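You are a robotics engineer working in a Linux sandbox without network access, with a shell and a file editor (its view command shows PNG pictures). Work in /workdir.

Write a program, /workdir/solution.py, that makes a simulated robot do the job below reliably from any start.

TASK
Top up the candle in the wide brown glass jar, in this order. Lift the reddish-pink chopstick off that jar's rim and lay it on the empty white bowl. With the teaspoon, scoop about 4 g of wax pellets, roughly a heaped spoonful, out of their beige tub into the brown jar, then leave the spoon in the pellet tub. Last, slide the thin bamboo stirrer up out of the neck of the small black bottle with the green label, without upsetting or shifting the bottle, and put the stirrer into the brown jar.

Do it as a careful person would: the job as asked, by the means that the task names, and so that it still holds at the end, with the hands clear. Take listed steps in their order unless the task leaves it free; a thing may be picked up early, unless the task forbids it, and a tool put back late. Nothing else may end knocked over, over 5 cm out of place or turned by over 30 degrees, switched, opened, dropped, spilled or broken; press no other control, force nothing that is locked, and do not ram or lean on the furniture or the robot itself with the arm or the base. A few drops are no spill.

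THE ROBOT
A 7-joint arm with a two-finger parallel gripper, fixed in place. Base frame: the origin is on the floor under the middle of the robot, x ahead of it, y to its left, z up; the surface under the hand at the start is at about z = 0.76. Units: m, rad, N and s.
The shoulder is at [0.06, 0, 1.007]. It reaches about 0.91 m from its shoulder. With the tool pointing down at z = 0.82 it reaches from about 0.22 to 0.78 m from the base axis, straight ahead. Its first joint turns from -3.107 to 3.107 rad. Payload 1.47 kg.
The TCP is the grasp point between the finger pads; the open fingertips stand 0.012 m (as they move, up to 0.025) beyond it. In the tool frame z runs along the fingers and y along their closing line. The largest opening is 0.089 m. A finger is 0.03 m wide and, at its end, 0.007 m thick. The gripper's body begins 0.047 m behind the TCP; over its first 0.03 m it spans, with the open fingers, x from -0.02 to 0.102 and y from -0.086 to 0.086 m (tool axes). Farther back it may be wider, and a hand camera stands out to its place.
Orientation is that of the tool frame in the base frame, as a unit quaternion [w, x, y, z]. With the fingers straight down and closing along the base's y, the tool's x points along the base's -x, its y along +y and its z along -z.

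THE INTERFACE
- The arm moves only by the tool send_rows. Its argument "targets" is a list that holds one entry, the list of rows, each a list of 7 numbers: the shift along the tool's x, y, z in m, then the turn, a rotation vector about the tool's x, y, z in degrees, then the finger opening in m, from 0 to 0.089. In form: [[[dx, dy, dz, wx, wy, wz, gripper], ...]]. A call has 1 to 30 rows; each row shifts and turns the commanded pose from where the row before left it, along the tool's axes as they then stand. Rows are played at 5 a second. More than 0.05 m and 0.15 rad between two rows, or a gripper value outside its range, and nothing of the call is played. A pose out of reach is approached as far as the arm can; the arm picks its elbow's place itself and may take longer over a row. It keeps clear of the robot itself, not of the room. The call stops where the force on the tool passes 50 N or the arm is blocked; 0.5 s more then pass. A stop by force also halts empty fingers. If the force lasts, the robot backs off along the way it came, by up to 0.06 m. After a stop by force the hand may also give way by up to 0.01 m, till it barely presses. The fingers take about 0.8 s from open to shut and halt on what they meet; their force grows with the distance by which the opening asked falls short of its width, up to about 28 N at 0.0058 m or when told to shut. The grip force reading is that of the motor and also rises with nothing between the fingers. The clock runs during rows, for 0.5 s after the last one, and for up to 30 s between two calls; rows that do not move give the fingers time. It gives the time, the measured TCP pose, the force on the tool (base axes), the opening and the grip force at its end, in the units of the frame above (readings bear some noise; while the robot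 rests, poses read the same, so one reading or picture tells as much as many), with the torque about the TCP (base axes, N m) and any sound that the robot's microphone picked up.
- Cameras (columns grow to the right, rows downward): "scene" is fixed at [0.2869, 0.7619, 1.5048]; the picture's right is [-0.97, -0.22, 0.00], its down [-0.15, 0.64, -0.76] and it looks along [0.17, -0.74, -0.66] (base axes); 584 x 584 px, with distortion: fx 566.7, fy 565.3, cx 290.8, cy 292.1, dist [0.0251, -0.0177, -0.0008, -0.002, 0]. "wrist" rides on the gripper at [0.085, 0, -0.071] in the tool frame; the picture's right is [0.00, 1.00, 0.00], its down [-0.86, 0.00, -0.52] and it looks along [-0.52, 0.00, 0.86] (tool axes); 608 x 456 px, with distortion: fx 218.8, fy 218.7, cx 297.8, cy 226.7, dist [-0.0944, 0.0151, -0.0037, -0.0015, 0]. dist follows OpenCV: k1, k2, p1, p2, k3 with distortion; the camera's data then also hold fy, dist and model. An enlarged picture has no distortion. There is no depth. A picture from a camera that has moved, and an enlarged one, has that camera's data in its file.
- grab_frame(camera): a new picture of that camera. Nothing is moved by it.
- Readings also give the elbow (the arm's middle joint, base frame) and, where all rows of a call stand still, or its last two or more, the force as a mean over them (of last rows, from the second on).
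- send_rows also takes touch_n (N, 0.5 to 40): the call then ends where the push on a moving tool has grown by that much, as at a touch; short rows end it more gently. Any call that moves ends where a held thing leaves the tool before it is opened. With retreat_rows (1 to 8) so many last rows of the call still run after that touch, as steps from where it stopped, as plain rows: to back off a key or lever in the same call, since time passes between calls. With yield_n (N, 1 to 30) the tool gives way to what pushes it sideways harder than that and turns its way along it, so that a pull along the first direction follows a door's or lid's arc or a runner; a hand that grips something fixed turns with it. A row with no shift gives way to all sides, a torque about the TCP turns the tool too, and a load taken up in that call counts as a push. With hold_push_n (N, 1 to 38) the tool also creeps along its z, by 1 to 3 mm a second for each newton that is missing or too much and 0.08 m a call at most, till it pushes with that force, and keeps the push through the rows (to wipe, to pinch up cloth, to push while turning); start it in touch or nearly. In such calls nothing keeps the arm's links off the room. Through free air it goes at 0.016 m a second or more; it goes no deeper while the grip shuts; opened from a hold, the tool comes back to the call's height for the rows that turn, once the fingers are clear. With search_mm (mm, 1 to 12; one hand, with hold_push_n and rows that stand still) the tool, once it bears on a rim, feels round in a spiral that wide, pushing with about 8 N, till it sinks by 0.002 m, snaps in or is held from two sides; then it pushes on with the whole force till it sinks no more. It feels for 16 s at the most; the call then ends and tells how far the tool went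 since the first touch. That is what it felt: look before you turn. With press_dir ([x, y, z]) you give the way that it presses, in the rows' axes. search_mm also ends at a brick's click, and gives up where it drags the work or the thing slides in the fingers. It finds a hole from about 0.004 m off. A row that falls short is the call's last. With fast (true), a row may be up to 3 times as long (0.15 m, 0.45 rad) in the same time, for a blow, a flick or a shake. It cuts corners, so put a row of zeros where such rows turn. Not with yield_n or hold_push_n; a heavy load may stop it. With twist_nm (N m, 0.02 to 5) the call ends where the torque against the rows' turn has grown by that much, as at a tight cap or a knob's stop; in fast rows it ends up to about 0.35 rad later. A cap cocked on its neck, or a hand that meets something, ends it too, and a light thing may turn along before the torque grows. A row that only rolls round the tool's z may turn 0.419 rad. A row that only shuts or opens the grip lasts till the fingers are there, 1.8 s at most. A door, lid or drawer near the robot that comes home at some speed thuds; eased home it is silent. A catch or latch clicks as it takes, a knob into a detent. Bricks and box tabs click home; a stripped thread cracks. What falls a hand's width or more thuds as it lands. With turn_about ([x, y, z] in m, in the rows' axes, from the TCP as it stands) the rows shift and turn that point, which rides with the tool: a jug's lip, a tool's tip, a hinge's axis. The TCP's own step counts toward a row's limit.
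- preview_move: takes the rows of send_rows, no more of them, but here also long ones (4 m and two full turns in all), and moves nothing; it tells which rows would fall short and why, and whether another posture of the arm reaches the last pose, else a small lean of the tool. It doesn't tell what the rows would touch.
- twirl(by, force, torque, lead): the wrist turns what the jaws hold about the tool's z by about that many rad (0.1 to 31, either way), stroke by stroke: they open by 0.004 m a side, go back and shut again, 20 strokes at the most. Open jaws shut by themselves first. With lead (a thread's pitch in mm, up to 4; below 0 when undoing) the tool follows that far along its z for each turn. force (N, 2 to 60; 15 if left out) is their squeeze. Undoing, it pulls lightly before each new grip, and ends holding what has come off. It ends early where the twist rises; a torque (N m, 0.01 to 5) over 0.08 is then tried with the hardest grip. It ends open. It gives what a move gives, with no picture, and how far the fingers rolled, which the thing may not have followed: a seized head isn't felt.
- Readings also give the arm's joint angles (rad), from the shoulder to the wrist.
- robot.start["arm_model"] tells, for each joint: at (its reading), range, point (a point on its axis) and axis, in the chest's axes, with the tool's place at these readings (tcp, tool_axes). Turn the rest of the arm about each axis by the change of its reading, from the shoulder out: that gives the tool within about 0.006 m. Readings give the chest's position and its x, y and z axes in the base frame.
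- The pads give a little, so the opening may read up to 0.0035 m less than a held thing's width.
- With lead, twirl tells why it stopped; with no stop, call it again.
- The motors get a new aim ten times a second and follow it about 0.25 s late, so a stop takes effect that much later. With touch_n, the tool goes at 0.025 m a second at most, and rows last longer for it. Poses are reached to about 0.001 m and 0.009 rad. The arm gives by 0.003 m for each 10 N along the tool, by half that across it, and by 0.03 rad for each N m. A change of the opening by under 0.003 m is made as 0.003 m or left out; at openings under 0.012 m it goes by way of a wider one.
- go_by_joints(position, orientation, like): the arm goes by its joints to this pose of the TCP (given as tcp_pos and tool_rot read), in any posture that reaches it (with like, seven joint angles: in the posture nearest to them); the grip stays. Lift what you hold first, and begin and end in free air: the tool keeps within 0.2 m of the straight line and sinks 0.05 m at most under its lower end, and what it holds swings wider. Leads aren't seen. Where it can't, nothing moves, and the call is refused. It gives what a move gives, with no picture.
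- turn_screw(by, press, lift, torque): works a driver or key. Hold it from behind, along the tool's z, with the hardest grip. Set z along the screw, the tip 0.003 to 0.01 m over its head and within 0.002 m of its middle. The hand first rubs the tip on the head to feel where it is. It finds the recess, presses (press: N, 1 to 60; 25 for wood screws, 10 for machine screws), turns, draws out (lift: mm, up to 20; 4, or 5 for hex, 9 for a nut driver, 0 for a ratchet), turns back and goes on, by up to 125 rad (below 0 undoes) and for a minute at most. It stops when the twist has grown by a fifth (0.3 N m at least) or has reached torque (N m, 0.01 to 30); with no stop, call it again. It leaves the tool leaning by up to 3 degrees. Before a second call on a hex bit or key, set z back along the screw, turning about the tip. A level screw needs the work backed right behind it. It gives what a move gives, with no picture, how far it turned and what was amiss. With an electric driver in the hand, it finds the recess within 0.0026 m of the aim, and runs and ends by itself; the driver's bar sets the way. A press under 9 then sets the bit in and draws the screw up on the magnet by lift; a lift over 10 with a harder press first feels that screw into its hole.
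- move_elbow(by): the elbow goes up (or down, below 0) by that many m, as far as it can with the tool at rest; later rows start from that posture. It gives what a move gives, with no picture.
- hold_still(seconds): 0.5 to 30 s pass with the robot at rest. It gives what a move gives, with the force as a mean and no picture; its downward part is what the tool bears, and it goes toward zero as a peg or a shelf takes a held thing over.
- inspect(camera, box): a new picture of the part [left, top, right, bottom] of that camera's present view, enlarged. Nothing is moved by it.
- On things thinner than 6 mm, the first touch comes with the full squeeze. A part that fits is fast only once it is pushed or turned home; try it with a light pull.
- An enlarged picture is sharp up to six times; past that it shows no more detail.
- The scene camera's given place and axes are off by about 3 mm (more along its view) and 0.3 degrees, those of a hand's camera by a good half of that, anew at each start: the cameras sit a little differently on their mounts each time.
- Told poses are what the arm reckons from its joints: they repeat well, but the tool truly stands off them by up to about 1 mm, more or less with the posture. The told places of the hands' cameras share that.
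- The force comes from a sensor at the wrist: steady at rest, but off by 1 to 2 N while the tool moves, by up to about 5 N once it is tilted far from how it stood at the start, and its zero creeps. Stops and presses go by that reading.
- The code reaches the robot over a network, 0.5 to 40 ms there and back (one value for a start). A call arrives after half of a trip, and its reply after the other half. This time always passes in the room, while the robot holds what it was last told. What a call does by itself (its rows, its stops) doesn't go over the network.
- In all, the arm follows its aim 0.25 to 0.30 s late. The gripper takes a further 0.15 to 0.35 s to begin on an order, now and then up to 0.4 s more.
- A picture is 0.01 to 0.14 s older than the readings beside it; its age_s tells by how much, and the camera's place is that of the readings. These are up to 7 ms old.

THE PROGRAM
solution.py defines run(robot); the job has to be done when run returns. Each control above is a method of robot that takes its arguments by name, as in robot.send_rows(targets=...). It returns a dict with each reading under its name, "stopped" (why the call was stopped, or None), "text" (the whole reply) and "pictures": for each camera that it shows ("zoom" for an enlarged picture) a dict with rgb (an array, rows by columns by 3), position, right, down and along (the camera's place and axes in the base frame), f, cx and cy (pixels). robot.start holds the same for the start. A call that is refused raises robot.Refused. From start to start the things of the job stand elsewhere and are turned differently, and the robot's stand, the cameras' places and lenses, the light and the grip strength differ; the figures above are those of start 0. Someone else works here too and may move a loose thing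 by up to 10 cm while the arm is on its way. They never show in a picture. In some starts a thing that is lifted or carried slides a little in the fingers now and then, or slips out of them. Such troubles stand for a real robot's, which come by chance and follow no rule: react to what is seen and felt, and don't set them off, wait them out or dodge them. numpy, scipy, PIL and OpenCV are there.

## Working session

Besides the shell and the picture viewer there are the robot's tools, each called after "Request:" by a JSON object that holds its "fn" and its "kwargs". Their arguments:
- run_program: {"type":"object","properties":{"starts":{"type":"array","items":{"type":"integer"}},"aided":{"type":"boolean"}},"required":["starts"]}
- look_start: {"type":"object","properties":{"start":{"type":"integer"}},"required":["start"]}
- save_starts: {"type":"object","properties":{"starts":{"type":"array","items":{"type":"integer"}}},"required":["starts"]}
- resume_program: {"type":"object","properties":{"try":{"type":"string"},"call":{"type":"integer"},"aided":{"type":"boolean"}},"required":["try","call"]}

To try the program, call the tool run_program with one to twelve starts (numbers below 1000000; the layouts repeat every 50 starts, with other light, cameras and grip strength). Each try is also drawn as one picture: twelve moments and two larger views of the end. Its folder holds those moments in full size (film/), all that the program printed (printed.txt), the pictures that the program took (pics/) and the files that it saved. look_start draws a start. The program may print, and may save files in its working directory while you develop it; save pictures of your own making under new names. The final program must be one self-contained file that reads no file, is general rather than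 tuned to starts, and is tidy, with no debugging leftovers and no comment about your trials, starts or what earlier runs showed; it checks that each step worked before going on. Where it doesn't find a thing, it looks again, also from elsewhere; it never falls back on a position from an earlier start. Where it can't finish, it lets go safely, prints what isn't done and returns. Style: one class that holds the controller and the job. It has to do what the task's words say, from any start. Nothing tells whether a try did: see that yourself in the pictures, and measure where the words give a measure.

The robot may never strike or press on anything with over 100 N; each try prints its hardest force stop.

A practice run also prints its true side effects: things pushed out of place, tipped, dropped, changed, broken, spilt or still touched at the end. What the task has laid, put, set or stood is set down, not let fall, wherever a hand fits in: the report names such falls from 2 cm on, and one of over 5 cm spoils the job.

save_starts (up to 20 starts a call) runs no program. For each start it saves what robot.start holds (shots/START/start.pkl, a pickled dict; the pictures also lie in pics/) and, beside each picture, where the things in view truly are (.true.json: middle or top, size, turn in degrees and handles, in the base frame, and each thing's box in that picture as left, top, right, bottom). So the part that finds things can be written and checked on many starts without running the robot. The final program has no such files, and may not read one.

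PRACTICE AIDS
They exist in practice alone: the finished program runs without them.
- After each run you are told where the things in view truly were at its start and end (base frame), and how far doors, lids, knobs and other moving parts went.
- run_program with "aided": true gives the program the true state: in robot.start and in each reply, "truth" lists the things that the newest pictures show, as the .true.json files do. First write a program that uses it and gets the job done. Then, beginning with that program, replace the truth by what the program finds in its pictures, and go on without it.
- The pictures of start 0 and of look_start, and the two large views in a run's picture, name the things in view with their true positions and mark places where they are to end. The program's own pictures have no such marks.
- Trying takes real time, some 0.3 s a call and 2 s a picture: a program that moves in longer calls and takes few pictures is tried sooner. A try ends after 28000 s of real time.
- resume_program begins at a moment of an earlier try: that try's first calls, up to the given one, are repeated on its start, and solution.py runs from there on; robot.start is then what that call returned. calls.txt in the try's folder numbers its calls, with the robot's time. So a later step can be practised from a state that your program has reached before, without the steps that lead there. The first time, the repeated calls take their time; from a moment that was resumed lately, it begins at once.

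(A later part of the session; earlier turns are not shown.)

```bash
cd /workdir; cat src/d_job.py
```

```text
    # ---------------------------------------------------------------- sticks

    def stick_grasps(self, name, holds, spare=()):
        """Yields those of the holds that the hand can come in to."""
        stick = self.sticks[name]
        for hold in holds:
            grasp = stick @ hold
            ready = grasp @ shift(0, 0, -0.06)
            room = self.clearance([ready, grasp], self.hand_points(AJAR), (name, "table", *spare))
            lowest = apply(grasp, self.hand_points(AJAR))[:, 2].min()
            if room > 0.006 and lowest > TABLE - 0.0005 and self.reachable([self.raised(ready), ready, grasp]):
                yield hold

    def pick_stick(self, name, hold, way_out):
        """Takes a stick and draws it away by two shifts, the first one slowly."""
        self.set_grip(AJAR)
        grasp = self.sticks[name] @ hold
        if not self.travel(grasp @ shift(0, 0, -0.06), [grasp] + [shift(way) @ grasp for way in way_out]):
            raise RuntimeError(f"no posture reaches the {name}")
        on_table = apply(grasp, self.hand_points(AJAR))[:, 2].min() < TABLE + 0.003
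        for distance, step in ((0.025, 0.005), (0.008 * on_table, 0.003)):
            self.confirm_stick(name)
            self.creep([self.sticks[name] @ hold @ shift(0, 0, -distance)], step)
        if on_table:
            self.feel_table(self.sticks[name] @ hold)
        self.take(name, hold)
        grasp = self.pose
        self.move([shift(way_out[0]) @ grasp], 0.004)
        self.move([shift(way_out[1]) @ grasp], 0.015)

    def chopstick_places(self, hold):
        """Yields ways of laying the chopstick across the bowl, as the tool's poses."""
        bowl = self.vessels["bowl"]
        middle = np.clip(hold[0, 3] - 0.085, 0.088, 0.127)
        rest = shift(*bowl, RIM["bowl"] + STICKS["chopstick"][1])
        options = []
        for azimuth, spin in product(range(0, 360, 15), range(-75, 76, 15)):
            stick = rest @ turn("z", azimuth) @ shift(-middle, 0, 0) @ turn("x", spin)
            pose = stick @ hold
            tilt = gap(pose, hand(heading(pose[:3, 0])))[1]
            if tilt < 50:
                crowding = (np.linalg.norm(pose[:2, 3] - self.shoulder[:2])
                            - np.linalg.norm(pose[:2, 3] - self.vessels["jar"]))
                options.append((tilt + 0.1 * gap(pose, self.pose)[1] + 400 * crowding, len(options), stick))
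        for _, _, stick in sorted(options):
            pose, over = stick @ hold, shift(UP * 0.07)
            if (self.clearance([stick], self.shape_of("chopstick"), ("bowl", "chopstick")) > 0.03
                    and self.clearance([over @ pose, pose], self.hand_points(NARROW), ("chopstick",)) > 0.004
                    and self.reachable([over @ pose, pose])):
                yield pose

    def pick_chopstick(self):
        stick = self.sticks["chopstick"]
        spots = (0.178, 0.19, 0.037) if stick[2, 3] > TABLE + 0.02 else (0.178, 0.037, 0.16, 0.055)
        options = sorted(product(spots, (0, 15, -15, 30, -30, 42, -42), (0, 15, 30), (0, 1)),
                         key=lambda o: abs(o[1]) + 1.2 * o[2] + 25 * spots.index(o[0]) + 100 * o[3])
        holds = []
        for spot, spin, lean, away in options:
            depth = np.clip(TABLE + FINGER_TIP - apply(stick, (spot, 0, 0))[2], 0.015, 0.022)
            holds.append(shift(spot, 0, 0) @ turn("x", spin)
                         @ hand(180 * ((spot > 0.1) != away), lean) @ shift(0, 0, -depth))
        for hold in self.stick_grasps("chopstick", holds):
            if next(self.chopstick_places(hold), None) is not None:
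                grasp = stick @ hold
                lift = max(0.03, TABLE + 0.15 - stick[2, 3])
                if self.reachable([grasp, shift(UP * lift) @ grasp]):
                    return self.pick_stick("chopstick", hold, [UP * 0.012, UP * lift])
        raise RuntimeError("the chopstick can't be reached")

    def lay_chopstick(self):
        for _ in range(5):
            poses = self.carry([shift(UP * 0.07) @ pose, pose] for pose in self.chopstick_places(self.hold))
            if self.has_moved("bowl"):
                continue
            self.creep([shift(UP * 0.015) @ poses[-1]])
            if self.has_moved("bowl"):
                self.move(poses[:1])
                continue
            self.touch_down(shift(UP * -0.001) @ poses[-1], 0.0015, 1.0)
            self.sticks["chopstick"] = self.pose @ inverse(self.hold)
            return self.release()
        raise RuntimeError("the chopstick couldn't be lined up with the bowl")

    def chopstick_on_bowl(self):
        ends = apply(self.sticks["chopstick"], self.shape_of("chopstick")[[0, -1]])
        bowl = apply(inverse(self.sticks["chopstick"]), (*self.vessels["bowl"], RIM["bowl"]))
        return abs(bowl[1]) < 0.04 and 0.055 < bowl[0] < 0.16 and np.abs(ends[:, 2] - RIM["bowl"]).max() < 0.015

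    def move_chopstick(self):
        if not self.held:
            for name in ("tub", "bowl", "jar"):
                self.find(name)
            self.seen.setdefault("chopstick", self.vessels["jar"])
            self.find("chopstick")
            if self.chopstick_on_bowl():
                return
            self.pick_chopstick()
        self.lay_chopstick()
        self.seen["chopstick"] = self.vessels["bowl"]
        self.find("bowl")
        self.find("chopstick")
        if not self.chopstick_on_bowl():
            raise RuntimeError("the chopstick doesn't lie on the bowl")

    # ---------------------------------------------------------------- the spoon

    def has_room(self, grasp, opening, margin):
        """Whether the hand can come straight down to this pose."""
        way = [shift(UP * 0.12) @ grasp, grasp]
        return self.clearance(way, self.hand_points(opening), ("table",)) > margin and self.reachable(way)

    def lies_free(self, spoon, kinds, margin):
        """Whether a spoon that lies there leaves room for a hold of each of these kinds."""
        return all(any(self.has_room(lying(place_of(spoon)) @ spoon_hold(*option), AJAR, margin)
                       for option in options) for options in kinds)

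    def reach_spoon(self, options, opening):
        """Brings the fingertips just over the spoon, for the first hold that has room; returns that option."""
        self.set_grip(opening)
        for option in options:
            hold = spoon_hold(*option)
            grasp = self.spoon @ hold
            if self.has_room(grasp, opening, 0.004) and self.travel(shift(UP * 0.07) @ grasp, [grasp]):
                in_sight = option in GRASPS + TAILS
                if in_sight:
                    self.confirm_spoon()
                self.creep([shift(UP * 0.018) @ self.spoon @ hold])
                if in_sight:
                    self.confirm_spoon()
                return option
        raise RuntimeError("the spoon can't be reached")

    def press_spoon(self, options):
        """Presses lightly on the spoon with shut fingers; returns how high over the table they stopped."""
        hold = spoon_hold(*self.reach_spoon(options, 0.0))
        self.move([shift(UP * -0.004) @ self.spoon @ hold], 0.0015, touch=3.0)
        height = (self.pose - self.spoon @ hold)[2, 3]
        self.move([shift(UP * 0.03) @ self.pose], 0.004)
        return height

    def grip_spoon(self, options, opening):
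        option = self.reach_spoon(options, opening)
        self.feel_table(self.spoon @ spoon_hold(*option))
        self.take("spoon", shift(UP * 0.0005) @ spoon_hold(*option))
        return option

    def lay_spoon_anew(self, options):
        """Lays the spoon where there is room. A rolled hand tips it on edge, and rolling back turns it over."""
        *_, roll = self.grip_spoon(options, NARROW)
        slides = [shift(way) @ self.pose for way in circle(0.03, 0.008, 12)]
        self.move([max(slides, key=lambda pose: self.clearance([pose], self.tool_points(), ("table",))
                       * (self.follow(self.joints(), [pose]) is not None))], 0.004)
        self.lay_down(-4 / 3 * roll, lambda spoon: self.lies_free(spoon, (GRASPS, TAILS, ROLLED), 0.012))
        self.find("spoon")

    def right_spoon(self):
        """Sees to it that the spoon lies free, hollow side up (its neck then arches high) and level."""
        for _ in range(4):
            if not self.lies_free(self.spoon, (GRASPS, TAILS), 0.006):
                self.lay_spoon_anew(SLANTED + ROLLED)
            elif self.press_spoon(GRASPS) < 0.006:
                self.lay_spoon_anew(ROLLED + SLANTED)
            else:
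                self.press_spoon(TAILS)
                self.disturbed = False
                return
        raise RuntimeError("the spoon doesn't lie right")

    def pick_spoon(self):
        self.find("spoon")
        if self.disturbed:
            self.right_spoon()
        self.grip_spoon(GRASPS, AJAR)
        grasp = self.pose
        self.move([shift(UP * 0.01) @ grasp], 0.004)
        self.move([shift(UP * 0.045) @ grasp], 0.012)
        value, change = self.spoon_in_hand()
        if value < 0.36 or gap(np.eye(4), change)[0] > 0.014 or self.reading["opening"] < 0.005:
            self.touch_down(grasp, 0.004, 3.0)
            self.release()
            raise RuntimeError("the spoon doesn't sit right in the fingers")

    def in_tub(self, azimuth, stations):
        """The spoon's poses at stations (forward of the tub's middle, over its rim, pitch)."""
        tub = shift(*self.vessels["tub"], RIM["tub"]) @ turn("z", azimuth)
        return [tub @ shift(ahead, 0, height) @ turn("y", pitch) for ahead, height, pitch in stations]

    def over_jar(self, azimuth, swing, side, rear):
        """The spoon's poses for tipping it out over the jar's middle, clear above the wick."""
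        middle = shift(*self.vessels["jar"], TABLE + WICK[-1][1] + 0.019)
        stations = ((0, 0), (0.2, 22), (0.5, 48), (0.8, 72), (1, 92))
        return [middle @ turn("z", azimuth + share * swing) @ turn("y", 50 * share - rear) @ turn("x", side * roll)
                @ shift(-0.005, side * 0.005, 0) for share, roll in stations]

    def holding(self, poses):
        return [pose @ self.hold for pose in poses]

    def spoon_routes(self):
        """Yields (azimuth in the tub, way of tipping) that suit the arm, the easiest first."""
        outward = self.outward(self.vessels["jar"])
        tips = [(outward - side * off, -side * swing, side, rear)
                for off, swing, side, rear in product((15, 35, 55, 80), (0, 30), (1, -1), (0, 5, 10))]
        options = sorted(product(tips, (0, 25, -25, 50, -50, 80, -80, 110, -110, 140, -140)),
                         key=lambda o: abs(o[1]) + abs(o[0][1]) + 40 * o[0][3]
                         + 1.5 * abs(abs(o[0][0] + o[0][1] - outward) - 55))
        shape, good = self.hand_points(0.008), {}
        for tip, change in options:
            azimuth = tip[0] + change
            pour, scoop = self.holding(self.over_jar(*tip)), self.holding(self.in_tub(azimuth, SCOOP))
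            if tip not in good:
                good[tip] = self.clearance(pour, shape) > 0.012 and self.reachable(pour)
            if good[tip] and self.clearance(scoop, shape, ("tub",)) > 0.012 and self.reachable(scoop + pour):
                yield azimuth, tip

    def move_spoon(self, poses, step, angle):
        self.move(self.holding(subdivide([self.pose @ inverse(self.hold)] + poses, step, angle)))

    def glide(self, goal):
        """Takes the spoon to a pose, starting and stopping softly."""
        start = self.pose @ inverse(self.hold)
        distance, angle = gap(start, goal)
        shares = np.linspace(0, 1, int(np.clip(max(distance / 0.008, angle / 2.5), 6, 30)) + 1)[1:]
        self.move(self.holding([blend(start, goal, s * s * (3 - 2 * s)) for s in shares]), 0.045, 8.4)

    def scoop(self, heaped):
        """Fills the spoon, shedding half unless heaped; returns a way of tipping it that is within reach."""
        for _ in range(6):
            for azimuth, tip in self.spoon_routes():
                if self.ferry(self.from_beside(self.holding(self.in_tub(azimuth, SCOOP) + self.over_jar(*tip)))):
                    break
            else:
                raise RuntimeError("there is no way from the tub to the jar")
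            if self.has_slid() or self.has_moved("tub"):
                continue
            stations = self.in_tub(azimuth, SCOOP if heaped else SCOOP + SHED)
            self.move_spoon(stations[:2], 0.012, 5.0)
            self.move_spoon(stations[2:], 0.004, 2.5)
            return tip
        raise RuntimeError("the spoon couldn't be lined up with the tub")

    def pour(self, tip):
        for _ in range(5):
            stations = self.over_jar(*tip)
            self.glide(stations[0])
            if not self.has_moved("jar"):
                self.poured = True
                self.move_spoon(stations[1:], 0.01, 3.0)
                self.robot.hold_still(seconds=1.0)
                self.move_spoon(stations[-2::-1], 0.02, 7.0)
                return
        raise RuntimeError("the spoon couldn't be lined up with the jar")

    def add_spoonful(self, heaped):
        """Returns the grams that then show in the jar."""
        if not self.held:
            self.find("tub")
            self.pick_spoon()
        self.pour(self.scoop(heaped))
        return self.grams_in_jar()

    def add_pellets(self):
        if not self.held:
            self.find("jar")
        grams = self.grams_in_jar() if self.poured else 0.0
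        if grams < TOO_FEW:
            grams = self.add_spoonful(heaped=True)
        if grams < TOO_FEW:
            self.disturbed = True
            raise RuntimeError("too few pellets show in the jar")
        if grams < ENOUGH:
            self.add_spoonful(heaped=False)

    def rest_spoon(self):
        now = heading((self.pose @ inverse(self.hold))[:3, 0])
        for _ in range(5):
            routes = (self.from_beside(self.holding(self.in_tub(now + change, REST)))
                      for change in sorted(range(-165, 181, 15), key=abs))
            poses = self.carry(route for route in routes if self.reachable(route)
                               and self.clearance(route, self.hand_points(NARROW), ("tub",)) > 0.01)
            if self.has_slid() or self.has_moved("tub"):
                continue
            self.move(poses[1:3], 0.012, 5.0)
            self.move(poses[3:], 0.003, 2.0, touch=2.0)
            return self.release()
        raise RuntimeError("the spoon couldn't be lined up with the tub")

    def leave_spoon(self):
        if not self.held:
            if self.leans_in("tub"):
                return
            self.pick_spoon()
        self.rest_spoon()
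        if not self.leans_in("tub"):
            raise RuntimeError("the spoon doesn't lean in the tub")

    # ---------------------------------------------------------------- the stirrer

    def stirrer_places(self, hold):
        """Yields ways of standing the stirrer in the jar: beside wick and pellets, leaning toward the rim."""
        jar = shift(*self.vessels["jar"], TABLE)
        wish = turn("z", self.outward(self.vessels["jar"])) @ hand(0, 35)
        options = []
        for azimuth, bearing in product(range(0, 360, 20), (143, -143, 118, -118)):
            foot = turn("z", azimuth) @ shift(0.03 * turn("z", bearing)[:3, 0])
            covered = np.sum(np.linalg.norm(self.pile - foot[:2, 3], axis=1) < 0.012)
            for spin in range(0, 360, 20):
                lean = turn("y", -60) @ turn("x", spin) @ hold
                options.append((gap(foot @ lean, wish)[1] + min(covered, 40), len(options), foot, lean))
        for _, _, foot, lean in sorted(options)[:320]:
            poses = self.from_beside([jar @ foot @ shift(ahead, 0, height) @ lean
                                      for ahead, height in ((0.024, 0.125), (0.024, 0.08), (0.0, 0.006))])
            if (self.clearance(poses, self.hand_points(NARROW), ("stirrer",)) > 0.007
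                    and self.reachable([self.raised(poses[0]), *poses])):
                yield poses

    def pick_stirrer(self):
        """Grips the stirrer a little more upright than it leans, which frees it from the neck."""
        leaning = self.sticks["stirrer"]
        direction = leaning[:3, 0]
        stick = along(leaning[:3, 3], unit(direction + 0.25 * (UP - direction)))
        wish = turn("z", self.outward(stick[:3, 3])) @ hand(0, 35)
        holds = [shift(0.132, 0, 0) @ turn("x", spin) @ hand(0, -lean) @ shift(0, 0, -0.012)
                 for spin, lean in product(range(0, 360, 10), (55, 45, 35, 25))]
        holds = sorted(holds, key=lambda hold: gap(stick @ hold, wish)[1])[:60]
        shown = inverse(leaning) @ stick
        for hold in self.stick_grasps("stirrer", [shown @ hold for hold in holds]):
            grasp = leaning @ hold
            way_out = [stick[:3, 0] * 0.07, stick[:3, 0] * 0.07 + UP * 0.06]
            if (self.reachable([grasp] + [shift(way) @ grasp for way in way_out])
                    and next(self.stirrer_places(inverse(shown) @ hold), None)):
                self.pick_stick("stirrer", hold, way_out)
                self.hold = inverse(shown) @ hold
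                return
        raise RuntimeError("the stirrer can't be reached")

    def pick_fallen_stirrer(self):
        stick = self.sticks["stirrer"]
        for frame in (stick, stick @ shift(STICKS["stirrer"][0], 0, 0) @ turn("z", 180)):
            self.sticks["stirrer"] = frame
            depth = np.clip(TABLE + FINGER_TIP + 0.0015 - apply(frame, (0.13, 0, 0))[2], 0.015, 0.024)
            holds = [shift(0.13, 0, 0) @ turn("x", spin) @ hand(0, -lean) @ shift(0, 0, -depth)
                     for spin, lean in product((0, 20, -20), (25, 15, 5))]
            for hold in self.stick_grasps("stirrer", holds):
                if next(self.stirrer_places(hold), None):
                    return self.pick_stick("stirrer", hold, [UP * 0.012, UP * 0.15])
        raise RuntimeError("the stirrer can't be reached")

    def put_stirrer(self):
        for _ in range(5):
            poses = self.carry(self.stirrer_places(self.hold))
            if self.has_moved("jar"):
                continue
            self.move(poses[1:2], 0.012)
            self.creep(poses[2:3])
            self.touch_down(poses[3], 0.004, 2.0)
            self.sticks["stirrer"] = self.pose @ inverse(self.hold)
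            return self.release()
        raise RuntimeError("the stirrer couldn't be lined up with the jar")

    def move_stirrer(self):
        if not self.held:
            if self.bottle is not None and self.leans_in("jar"):
                return
            self.find("jar")
            self.seen.setdefault("stirrer", self.vessels["jar"])
            self.find("stirrer")
            if self.sticks["stirrer"][2, 0] > 0.9:
                self.pick_stirrer()
            else:
                self.pick_fallen_stirrer()
        self.put_stirrer()
        self.seen["stirrer"] = self.vessels["jar"]
        if not self.leans_in("jar"):
            raise RuntimeError("the stirrer doesn't lean in the jar")

    # ---------------------------------------------------------------- the job

    def back_off(self):
        """Gets clear after a trouble; a spoon whose hold is in doubt is laid down, to be taken anew."""
        if self.held == "spoon" and self.disturbed:
            self.lay_down()
        elif self.held:
            self.retreat(UP * 0.05, 0.005)
        else:
            self.set_grip(AJAR)
            self.retreat(-0.05 * self.pose[:3, 2], 0.01)

    def attempt(self, task, step):
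        """Tries a step a few times; tells whether it worked."""
        for count in range(8):
            try:
                if count:
                    self.back_off()
                step()
                return True
            except (RuntimeError, self.robot.Refused) as trouble:
                print(f"Trying to {task}: {trouble}.")
        return False

    def clear_hand(self):
        if self.held:
            self.lay_down()
        self.rise()

    def run(self):
        steps = [("lay the chopstick on the bowl", self.move_chopstick),
                 ("spoon the pellets into the jar", self.add_pellets),
                 ("leave the spoon in the tub", self.leave_spoon),
                 ("put the stirrer into the jar", self.move_stirrer)]
        while steps and self.attempt(*steps[0]):
            steps.pop(0)
        left = [task for task, _ in steps]
        if not self.attempt("clear the hand", self.clear_hand):
            left.append("clear the hand")
        print("Not done: " + "; ".join(left) + "." if left else "The job is done.")
```

```bash
cd /workdir; cat src/a_head.py; cat src/b_core.py
```

```text
"""Tops up a candle: chopstick onto the bowl, a spoonful of pellets and the stirrer into the jar.

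Poses are 4 x 4 matrices in the base frame, lengths are in m and angles in degrees.
"""

from itertools import product

import cv2
import numpy as np
from scipy.spatial.transform import Rotation

TABLE = 0.76
FREE_AIR = TABLE + 0.21
UP = np.array([0.0, 0.0, 1.0])

# The post at the back of the robot's stand, and the room that the arm's middle line leaves it.
POST = np.array([-0.095, 0.16])
POST_ROOM = 0.11

FINGER_TIP = 0.025
WIDE_OPEN = 0.089
AJAR = 0.026
NARROW = 0.018

# Straight edges of a wide-open finger in the tool frame, with y counted from its pad.
FINGER_EDGES = np.array([
    [(0.0108, 0.0, 0.0105), (-0.0112, 0.0, 0.0105)], [(-0.0137, 0.0, 0.008), (-0.0137, 0.0, -0.016)],
    [(0.0133, 0.009, 0.010), (0.0133, 0.009, -0.002)], [(0.0133, 0.003, 0.0128), (0.0133, 0.008, 0.0128)]])

# Round things as (radius, height) outlines; a vessel's outline ends at its rim.
OUTLINES = {
    "bowl": [(0.0, 0.008), (0.028, 0.008), (0.064, 0.056)],
    "tub": [(0.052, 0.0), (0.057, 0.088)],
    "jar": [(0.061, 0.0), (0.061, 0.055), (0.050, 0.066), (0.050, 0.079)],
}
WICK = [(0.006, 0.0), (0.006, 0.113), (0.0, 0.113)]
BOTTLE = [(0.013, 0.0), (0.013, 0.06)]
RINGS = {"bowl": [(0.064, 0.054)], "tub": [(0.0572, 0.087)],
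         "jar": [(0.0612, 0.054), (0.0607, 0.003), (0.0618, 0.048), (0.049, 0.081)]}
RIM = {name: TABLE + outline[-1][1] for name, outline in OUTLINES.items()}

# Sticks as (length, radius).
STICKS = {"chopstick": (0.215, 0.0036), "stirrer": (0.15, 0.0025)}

# Thin things as (radius, the mix of light, red and yellow in which they stand out).
STREAKS = {"chopstick": (0.0036, (0, 5, -3.5)), "stirrer": (0.0025, (2, -4, 0)),
           "stirrer in wax": (0.0025, (2, -2, -2)), "handle": (0.004, (1.2, -2, -6))}

# What is to lean in a vessel, and the stretch of it before and after the rim that shows well.
LEANERS = {"jar": ("stirrer in wax", (-0.035, 0.015)), "tub": ("handle", (-0.012, 0.025))}

# Pale areas on the jar's floor as seen from above, in square millimetres.
WICK_AREA = 210
AREA_PER_GRAM = 230

# Grams in the jar under which a heaped spoonful has failed, and under which it needs topping up.
TOO_FEW = 1.6
ENOUGH = 3.0

# The spoon as (along, half width, height) from the middle of its bowl's brim, lying on the table.
SPOON_BRIM = 0.010
SPOON_HANDLE = np.array([
    (-0.117, 0.0010, -0.0075), (-0.115, 0.0034, -0.0078), (-0.110, 0.0046, -0.0082),
    (-0.097, 0.0046, -0.0078), (-0.087, 0.0042, -0.0060), (-0.077, 0.0038, -0.0037),
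    (-0.057, 0.0028, -0.0005), (-0.040, 0.0022, 0.0024), (-0.030, 0.0022, 0.0030),
    (-0.025, 0.0027, 0.0022)])
SPOON_BOWL = np.array([
    (-0.0225, 0.0034, 0.0015), (-0.0190, 0.0079, 0.0008), (-0.0140, 0.0114, 0.0),
    (-0.0080, 0.0137, -0.0005), (0.0, 0.0144, -0.0007), (0.0070, 0.0135, -0.0007),
    (0.0130, 0.0110, -0.0005), (0.0190, 0.0078, 0.0), (0.0225, 0.0040, 0.0),
    (0.0233, 0.0010, 0.0)])
SPOON_GRIP = -0.052

# Holds on the lying spoon as (spot along it, lean, azimuth, roll), the best first: to use it, to press
# its tail, to turn it over, and to draw it away from a vessel.
GRASPS = [(SPOON_GRIP, lean, 0, 0) for lean in (5, 0, 10, 15, -5)]
TAILS = [(-0.104, lean, 0, 0) for lean in (0, 5, 10)]
ROLLED = [(spot, 0, azimuth, roll) for spot, azimuth, roll in product((-0.087, -0.104), (0, 180), (30, -30))]
SLANTED = [(spot, lean, azimuth, 0) for lean, spot, azimuth in
           product((0, 15, 30, 40, 50), (-0.065, -0.055, -0.075, -0.104), (0, 180))]

# The spoon's ways in the tub, as (forward of its middle, over its rim, pitch).
SCOOP = [(-0.005, 0.045, 0), (-0.010, 0.012, 48), (-0.010, -0.018, 48), (0.004, -0.038, 46),
         (0.025, -0.038, 37), (0.027, -0.028, 30), (0.027, -0.017, 22), (0.024, -0.007, 15),
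         (0.018, 0.004, 8), (0.010, 0.018, -2), (0.000, 0.045, -2)]
SHED = [(-0.009, 0.017, 42), (-0.005, 0.045, 0)]
REST = [(0.0, 0.045, 0), (0.004, 0.010, 32), (0.010, -0.015, 32), (0.024, -0.029, 29)]


# -------------------------------------------------------------------- poses

def unit(vector):
    vector = np.asarray(vector, float)
    return vector / np.linalg.norm(vector, axis=-1, keepdims=True)


def shift(*offset):
    pose = np.eye(4)
    pose[:3, 3] = np.ravel(offset)
    return pose


def turn(axis, angle):
    axis = np.eye(3)["xyz".index(axis)] if isinstance(axis, str) else unit(axis)
    pose = np.eye(4)
    pose[:3, :3] = cv2.Rodrigues(axis * np.radians(angle))[0]
    return pose


def inverse(pose):
    return np.linalg.inv(pose)


def apply(pose, points):
    return np.asarray(points, float) @ pose[:3, :3].T + pose[:3, 3]


def heading(vector):
    return np.degrees(np.arctan2(vector[1], vector[0]))


def gap(first, second):
    """The distance and the angle between two poses."""
    cosine = (np.trace(first[:3, :3].T @ second[:3, :3]) - 1) / 2
    return np.linalg.norm(first[:3, 3] - second[:3, 3]), np.degrees(np.arccos(np.clip(cosine, -1, 1)))


def blend(first, second, share):
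    pose = np.eye(4)
    twist = Rotation.from_matrix(first[:3, :3].T @ second[:3, :3]).as_rotvec()
    pose[:3, :3] = first[:3, :3] @ Rotation.from_rotvec(twist * share).as_matrix()
    pose[:3, 3] = first[:3, 3] + share * (second[:3, 3] - first[:3, 3])
    return pose


def subdivide(poses, step, angle):
    """The poses after the first, with enough between them to keep to this step and angle."""
    path = []
    for first, second in zip(poses, poses[1:]):
        distance, rotation = gap(first, second)
        count = max(1, int(np.ceil(max(distance / step, rotation / angle))))
        path += [blend(first, second, k / count) for k in range(1, count)] + [second]
    return path


def hand(azimuth, lean=0.0):
    """Fingers down, the camera toward the azimuth, the fingertips leaning that way too."""
    return turn("z", azimuth) @ turn("y", -lean) @ turn("x", 180)


def spun(pose, angle):
    """The pose, turned about the plumb line through it."""
    return shift(pose[:3, 3]) @ turn("z", angle) @ shift(-pose[:3, 3]) @ pose


def lying(place):
    """The frame of a spoon that lies at a place (x, y, azimuth)."""
    return shift(*place[:2], TABLE + SPOON_BRIM) @ turn("z", place[2])


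def place_of(frame):
    return np.r_[frame[:2, 3], heading(frame[:3, 0])]


def spoon_hold(spot, lean, azimuth, roll):
    """The tool's pose in the lying spoon's frame, with the fingers down on the table at a spot along it."""
    heel = np.abs(np.sin(np.radians([lean, roll]))) @ (0.016, 0.0145)
    return (shift(spot, 0, heel - SPOON_BRIM) @ turn("z", azimuth) @ turn("x", roll)
            @ hand(0, lean) @ shift(0, 0, -FINGER_TIP))


def along(origin, direction):
    """A stick's frame: x along it and z as near to up as can be."""
    direction = unit(direction)
    return shift(origin) @ turn("z", heading(direction)) @ turn("y", -np.degrees(np.arcsin(direction[2])))


    def __init__(self, robot):
        self.robot = robot
        self.reading = robot.start
        self.pose = self.measured_pose()
        self.grip = min(WIDE_OPEN, robot.start["opening"])
        self.load_arm(robot.start)
        self.load_cameras(robot.start)
        self.overview = None    # the newest wide picture of the bench
        self.seen = {}          # where each thing was last seen
        self.vessels = {}       # the middles of bowl, tub and jar
        self.sticks = {}        # the frames of chopstick and stirrer
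        self.spoon = None       # the frame of the spoon on the table
        self.spoon_places = []  # all the places where it has lain
        self.bottle = None      # the middle of the stirrer's bottle
        self.pile = None        # the places in the jar that pellets cover
        self.held = None        # the name of the thing in the fingers
        self.hold = None        # the tool's pose in that thing's frame
        self.hidden = None      # (vessel, held thing) where the vessel is in place but out of view
        self.disturbed = False  # whether the spoon may be the wrong way up or askew
        self.poured = False     # whether the spoon was tipped over the jar

    # ---------------------------------------------------------------- the arm's model

    def load_arm(self, start):
        model = start["arm_model"]
        chest = shift(start["chest position"])
        chest[:3, :3] = np.transpose(start["chest axes"])
        self.joint_zero = np.array(model["at"])
        self.joint_range = np.array(model["range"])
        self.joint_points = apply(chest, model["point"])
        self.joint_axes = unit(model["axis"]) @ chest[:3, :3].T
        self.joint_cross = np.cross(np.eye(3), self.joint_axes[:, None])
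        self.tool_zero = chest @ shift(model["tcp"])
        self.tool_zero[:3, :3] = Rotation.from_matrix(
            chest[:3, :3] @ np.transpose(model["tool_axes"])).as_matrix()
        self.shoulder = self.joint_points[1]

    def chain(self, joints):
        """The tool's pose and the joints' points and axes at these joint angles."""
        angles = (joints - self.joint_zero)[:, None, None]
        cross = self.joint_cross
        turns = np.eye(3) + np.sin(angles) * cross + (1 - np.cos(angles)) * (cross @ cross)
        link, points, axes = np.eye(4), np.empty((7, 3)), np.empty((7, 3))
        for k in range(7):
            points[k] = link[:3, :3] @ self.joint_points[k] + link[:3, 3]
            axes[k] = link[:3, :3] @ self.joint_axes[k]
            link[:3, :3] = link[:3, :3] @ turns[k]
            link[:3, 3] = points[k] - link[:3, :3] @ self.joint_points[k]
        return link @ self.tool_zero, points, axes

    def post_room(self, joints):
        """The distance from the post to the upper arm and the forearm, which bulge to their right."""
        _, points, axes = self.chain(joints)
        line = np.linspace(points[[1, 3]], points[[3, 4]], 10) - 0.03 * axes[3]
        return np.linalg.norm(line[..., :2] - POST, axis=-1).min()

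    def solve(self, pose, joints, relax=0.0):
        """Joint angles near these that reach the pose with some reserve, or None."""
        low, high = self.joint_range.T
        for count in range(45 if relax else 15):
            now, points, axes = self.chain(joints)
            jacobian = np.vstack([np.cross(axes, now[:3, 3] - points).T, 0.3 * axes.T])
            twist = cv2.Rodrigues(pose[:3, :3] @ now[:3, :3].T)[0].ravel()
            error = np.r_[pose[:3, 3] - now[:3, 3], 0.3 * twist]
            inverted = jacobian.T @ np.linalg.inv(jacobian @ jacobian.T + 2e-4 * np.eye(6))
            wish = 1.2 * (np.maximum(low + 0.3 - joints, 0) - np.maximum(joints - high + 0.3, 0))
            wish[2] -= relax * joints[2]
            change = inverted @ error + (wish - inverted @ jacobian @ wish) * (count < 35)
            if np.linalg.norm(error) < 1e-3 and (not relax or np.abs(change).max() < 3e-3):
                return joints if joints[3] > 0.65 else None
            change *= min(1.0, 0.4 / np.abs(change).max())
            joints = np.clip(joints + change, low + 0.04, high - 0.04)
        return None

    def postures(self, pose):
        """Yields postures that reach the pose, the plainest first."""
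        outward = self.outward(pose[:3, 3])
        roll = np.radians((outward - heading(pose[:3, 1]) + 90) % 360 - 180)
        outward = np.radians(outward)
        seeds = [(0.0, 0.0, roll)]
        seeds += [(side, 0.0, roll) for side in (0.9, -0.9)]
        seeds += [(side, -2.0 * side, roll + 2.0 * side) for side in (1.2, -1.2)]
        for swivel, forearm, wrist in seeds:
            wrist = np.clip((wrist + np.pi) % (2 * np.pi) - np.pi, -2.8, 2.8)
            seed = np.array([outward - 0.7 * swivel, 0.3, swivel, 1.6, forearm, 1.0, wrist])
            joints = self.solve(pose, seed, relax=0.02 if swivel else 0.3)
            if joints is not None and self.post_room(joints) > POST_ROOM + 0.015:
                yield joints

    def follow(self, joints, poses, room=POST_ROOM):
        """The posture after going through the poses, or None if the arm can't."""
        for pose in subdivide([self.chain(joints)[0]] + list(poses), 0.05, 15):
            joints = self.solve(pose, joints)
            if joints is None or self.post_room(joints) < room:
                return None
        return joints

    def reachable(self, poses):
        """Whether the arm can go through the poses from its plainest posture at the first."""
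        joints = next(self.postures(poses[0]), None)
        return joints is not None and self.follow(joints, poses[1:]) is not None

    def outward(self, point):
        return heading(np.asarray(point)[:2] - self.shoulder[:2])

    def within_reach(self, place):
        return 0.15 < np.linalg.norm(place[:2] - self.shoulder[:2]) < 0.95

    # ---------------------------------------------------------------- keeping clear

    @staticmethod
    def hand_points(opening):
        """Points on the fingers, their links, the gripper's body, the camera and the wrist."""
        half = opening / 2
        slices = [  # z, the values of x, the values of y (mirrored)
            (0.025, (-0.016, 0, 0.016), (half, half + 0.007)),
            (0.012, (-0.016, 0, 0.016), (half, half + 0.014)),
            (-0.005, (-0.016, 0.016), (half, half + 0.015)),
            (-0.022, (-0.016, 0.016), (half, half + 0.017)),
            (-0.036, (-0.012, 0.012), (half + 0.015, half + 0.031)),
            (-0.050, (-0.008, 0.008), (half + 0.044,)),
            (-0.050, (-0.021, 0.021), (0, 0.025, 0.05)),
            (-0.066, (-0.008, 0.008), (half + 0.053,)),
            (-0.085, (-0.027, 0.027), (0.025, 0.053)),
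            (-0.085, (-0.066, -0.04), (0.016,)),
            (-0.130, (-0.066,), (0.016,)),
            (-0.064, (0.097,), (0.014,)), (-0.077, (0.074,), (0.014,)),
            (-0.087, (0.112,), (0.014,)), (-0.100, (0.06, 0.09), (0.014,)),
            (-0.130, (-0.036, 0.036), (0, 0.05)),
            (-0.190, (-0.042, 0, 0.042), (0, 0.055)),
            (-0.260, (-0.05, 0, 0.05), (0, 0.05))]
        return np.array([(x, side * y, z) for z, xs, ys in slices
                         for x, y, side in product(xs, ys, (1, -1))])

    @staticmethod
    def distance_to_outline(points, centre, outline):
        local = np.c_[np.linalg.norm(points[:, :2] - centre[:2], axis=1), points[:, 2] - TABLE]
        nearest = np.inf
        for first, second in zip(np.array(outline), np.array(outline)[1:]):
            edge = second - first
            share = np.clip((local - first) @ edge / (edge @ edge), 0, 1)
            nearest = min(nearest, np.linalg.norm(local - first - share[:, None] * edge, axis=1).min())
        return nearest

    def clearance(self, poses, shape, spare=()):
        """The least distance from a shape, taken through the poses, to the known things."""
        path = [poses[0]] + subdivide(poses, 0.012, 8)
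        points = np.vstack([apply(pose, shape) for pose in path])
        solids = [(centre, OUTLINES[name]) for name, centre in self.vessels.items() if name not in spare]
        if "jar" in self.vessels and "wick" not in spare:
            solids.append((self.vessels["jar"], WICK))
        if self.bottle is not None and "bottle" not in spare:
            solids.append((self.bottle, BOTTLE))
        room = [self.distance_to_outline(points, centre, outline) for centre, outline in solids]
        if "table" not in spare:
            room.append(points[:, 2].min() - TABLE)
        for name, stick in self.sticks.items():
            if name not in spare and name != self.held:
                local = apply(inverse(stick), points)
                local[:, 0] -= np.clip(local[:, 0], 0, STICKS[name][0])
                room.append(np.linalg.norm(local, axis=1).min() - STICKS[name][1])
        return min(room, default=np.inf)

    @staticmethod
    def shape_of(name):
        if name == "spoon":
            return np.vstack([SPOON_HANDLE, SPOON_BOWL, SPOON_BOWL * (1, -1, 1), (0, 0, -SPOON_BRIM)])
        return np.outer(np.linspace(0, STICKS[name][0], 30), (1, 0, 0))

    def tool_points(self):
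        """Points on the hand and on what it holds, in the tool frame."""
        load = [apply(inverse(self.hold), self.shape_of(self.held))] if self.held else []
        return np.vstack([self.hand_points(self.grip), *load])

    def raised(self, pose):
        """The pose, lifted until the hand and what it holds are above everything on the table."""
        return shift(UP * max(0.0, FREE_AIR - apply(pose, self.tool_points())[:, 2].min())) @ pose

    def from_beside(self, poses):
        """The poses, led by one to the side, where the hand and its load don't hide what is below."""
        sideways = 0.085 * unit(poses[0][:3, 1] * (1, 1, 0))
        options = [shift(side * sideways + UP * 0.015) @ poses[0] for side in (1, -1)]
        beside = min(options, key=lambda pose: np.linalg.norm(pose[:2, 3] - self.vessels["jar"])
                     + abs(np.linalg.norm((pose[:3, 3] - self.shoulder)[:2]) - 0.45))
        return [beside, *poses]

    def low_way(self, goal):
        """A straight way to the goal, no higher than the known things demand; a stick turns the short way."""
        start, shape = self.pose, self.tool_points()
        unwound = np.degrees(self.joints()[6]) + self.outward(goal[:3, 3]) - self.outward(start[:3, 3])
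        wish = 0.0 if self.held in STICKS else unwound
        swing = wish + (heading(goal[:3, 1]) - heading(start[:3, 1]) - wish + 180) % 360 - 180
        level = shift(UP * max(0.0, start[2, 3] - goal[2, 3])) @ spun(goal, -swing)
        way = [spun(blend(start, level, share), share * swing) for share in np.linspace(0, 1, 9)]
        lifts = [next((lift for lift in np.arange(0, 0.15, 0.015)
                       if self.clearance(shift(UP * lift) @ np.array(leg), shape) > 0.025), 0.15)
                 for leg in zip(way, way[1:])]
        return [shift(UP * lift) @ pose for lift, pose in zip(np.maximum([0, *lifts], [*lifts, 0]), way)] + [goal]

    def bare_places(self):
        """Places between the things of the job, which are sure to be on the table; the nearest first."""
        vessels = np.array(list(self.vessels.values()))
        corners = np.array([*vessels, *self.spoon_places[:1], *self.spoon_places[-1:]])
        shares = lattice(*[np.arange(7)] * len(corners))
        places = 0.85 * shares[shares.sum(1) == 6] @ corners / 6 + 0.15 * self.vessels["jar"]
        places = np.unique(np.round(places / 0.02), axis=0) * 0.02
        places = places[np.linalg.norm(places[:, None] - vessels, axis=2).min(1) > 0.11]
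        return places[np.argsort(np.linalg.norm(places - self.pose[:2, 3], axis=1))]

    # ---------------------------------------------------------------- moving

    def measured_pose(self):
        pose = shift(self.reading["tcp_pos"])
        pose[:3, :3] = Rotation.from_quat(np.roll(self.reading["tool_rot"], -1)).as_matrix()
        return pose

    def joints(self):
        return np.array(self.reading["joint angles"])

    def rows(self, poses):
        rows = []
        for first, second in zip([self.pose] + poses, poses):
            step = inverse(first) @ second
            twist = Rotation.from_matrix(step[:3, :3]).as_rotvec(degrees=True)
            rows.append([*step[:3, 3].tolist(), *twist.tolist(), float(self.grip)])
        return rows

    def arrive(self, reading, goal):
        """Takes in a move's reading; tells whether the tool got to its goal."""
        self.reading = reading
        measured = self.measured_pose()
        distance, angle = gap(measured, goal)
        there = not reading["stopped"] and distance < 0.004 and angle < 1.5
        self.pose = blend(goal, measured, 0.5) if there else measured
        if self.held and reading["opening"] < 0.0015:
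            name, self.held = self.held, None
            self.seen[name] = measured[:2, 3]
            raise RuntimeError(f"the {name} slipped out of the fingers")
        return there

    def move(self, poses, step=0.03, angle=7.0, touch=None):
        """Goes through the poses. With touch (N), tells whether a touch ended the move."""
        path = subdivide([self.pose] + list(poses), step, angle)
        options = {"touch_n": touch} if touch else {}
        for begin in range(0, len(path), 30):
            part = path[begin:begin + 30]
            reading = self.robot.send_rows(targets=[self.rows(part)], **options)
            if not self.arrive(reading, part[-1]):
                if touch and reading["stopped"]:
                    return True
                if reading["stopped"] or gap(self.pose, part[-1])[0] > 0.012:
                    raise RuntimeError(reading["stopped"] or "the arm fell short")
        return False

    def creep(self, poses, step=0.005):
        """Goes slowly through the poses, where nothing is meant to be touched hard."""
        if self.move(poses, step, 3.0, touch=4.0):
            raise RuntimeError("the hand met something on its way")

    def touch_down(self, pose, step, force):
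        """Goes toward the pose until something stops the tool twice at the same place."""
        place = None
        while self.move([pose], step, 2.0, touch=force):
            if place is not None and gap(place, self.pose)[0] < 0.002:
                return True
            place = self.pose
        return False

    def feel_table(self, grasp):
        """Lowers the fingers to where they barely clear the table."""
        self.move([shift(UP * 0.006) @ grasp], 0.004)
        if not self.move([shift(UP * -0.006) @ grasp], 0.0015, touch=2.0):
            raise RuntimeError("the fingers didn't find the table")
        self.move([shift(UP * 0.0005) @ self.pose])

    def retreat(self, way, step):
        """Shifts the hand this way, drawing it in as well where the arm is too far stretched."""
        inward = -unit((self.pose[:3, 3] - self.shoulder) * (1, 1, 0))
        options = [shift(way + inward * distance) @ self.pose for distance in (0.0, 0.015, 0.03, 0.045, 0.06)]
        self.move([next((pose for pose in options if self.follow(self.joints(), [pose], room=0) is not None),
                        options[-1])], step)

    def rise(self):
        """Lifts the hand into free air."""
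        height = self.raised(self.pose)[2, 3] - self.pose[2, 3]
        if height > 0.005:
            self.retreat(UP * height, 0.03)

    def can_move(self, poses):
        """Asks the robot whether it can go through the poses from where it is."""
        try:
            reply = self.robot.preview_move(targets=[self.rows(list(poses))])
        except self.robot.Refused:
            return False
        return not str(reply.get("would fall short", "")).startswith("row")

    def swing_to(self, pose, joints):
        """Goes by the joints; the upper arm stands upright to pass the post or to turn the wrist back over."""
        ends, stations = np.array([self.joints(), joints]), []
        rooms = [self.post_room(posture) for posture in np.linspace(*ends, 12)]
        turned_over = (np.abs(ends[:, 4]) > 2) & (ends[:, 5] < 0)
        if turned_over[0] and not turned_over[1]:
            stations = [np.array([end[0], 0, end[2], 1.4, end[4], 0, end[6]]) for end in ends]
        elif min(rooms) < min(POST_ROOM, rooms[0]):
            stations = [end - min(end[1], 0) * np.array([0, 1, 0, -1, 0, 0, 0]) for end in ends]
        for goal, posture in [(self.chain(station)[0], station) for station in stations] + [(pose, joints)]:
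            orientation = np.roll(Rotation.from_matrix(goal[:3, :3]).as_quat(), 1)
            reading = self.robot.go_by_joints(
                position=goal[:3, 3].tolist(), orientation=orientation.tolist(), like=posture.tolist())
            if not self.arrive(reading, goal) and reading["stopped"]:
                raise RuntimeError(reading["stopped"])

    def travel(self, pose, then=()):
        """Goes by free air to the pose, in a posture from which the poses after it can be reached."""
        above = self.raised(pose)
        self.rise()
        for joints in self.postures(above):
            if self.follow(joints, [pose, *then]) is None:
                continue
            try:
                self.swing_to(above, joints)
            except self.robot.Refused:
                continue
            if not then or self.can_move([pose, *then]):
                if gap(self.pose, pose)[0] > 0.002:
                    self.move([pose])
                return True
        return False

    def ferry(self, poses):
        """Takes what is held to the first of the poses, low if it can be, so that a slip is a short fall."""
        way = self.low_way(poses[0])
        if self.follow(self.joints(), way + poses[1:]) is None or not self.can_move(way + poses[1:]):
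            return self.travel(poses[0], poses[1:])
        self.move(way, 0.02, 5.0)
        return True

    def carry(self, options):
        """Takes what is held to the first of these lists of poses that the arm can go through."""
        for poses in options:
            if self.ferry(poses):
                return poses
        raise RuntimeError(f"there is no way to take the {self.held} on")

        self.grip = opening
        self.arrive(self.robot.send_rows(targets=[self.rows([self.pose] * 2)]), self.pose)
        return self.reading["opening"]

    def take(self, name, hold):
        """Shuts the fingers on a thing; hold is the tool's pose in that thing's frame."""
        if not 0.002 < self.set_grip(0.0) < 0.012:
            self.set_grip(AJAR)
            raise RuntimeError(f"the fingers missed the {name}")
        self.held, self.hold = name, hold

    def release(self):
        """Lets go and draws the fingers back."""
        self.held = None
        self.set_grip(NARROW)
        self.robot.hold_still(seconds=0.5)
        self.retreat(-0.045 * self.pose[:3, 2], 0.006)

    def lay_down(self, roll=0.0, suits=lambda frame: True):
        """Sets what is held down on a bare place that suits: level as far as can be, the hand at this roll."""
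        shape = np.vstack([self.tool_points(), self.hand_points(NARROW)])
        middle = apply(inverse(self.hold), self.shape_of(self.held)).mean(0)
        lean = max(np.degrees(np.arcsin(self.hold[0, 2] * np.sign(self.hold[0, 0]))), -25)
        low = turn("z", heading(self.pose[:3, 1]) + 90) @ turn("x", roll) @ hand(0, lean) @ shift(-middle)
        low = shift(0, 0, TABLE - apply(low, shape)[:, 2].min()) @ low
        options = (shift(*place, 0) @ turn("z", swing) @ low
                   for place, swing in product(self.bare_places(), sorted(range(-150, 181, 30), key=abs)))
        poses = self.carry([shift(UP * 0.03) @ pose, pose] for pose in options
                           if self.clearance([pose], shape, ("table",)) > 0.02 and self.reachable([pose])
                           and suits(pose @ inverse(self.hold)))
        self.move(poses[1:], 0.002, touch=3.0)
        self.seen[self.held] = apply(self.pose, middle)[:2]
        self.release()
```

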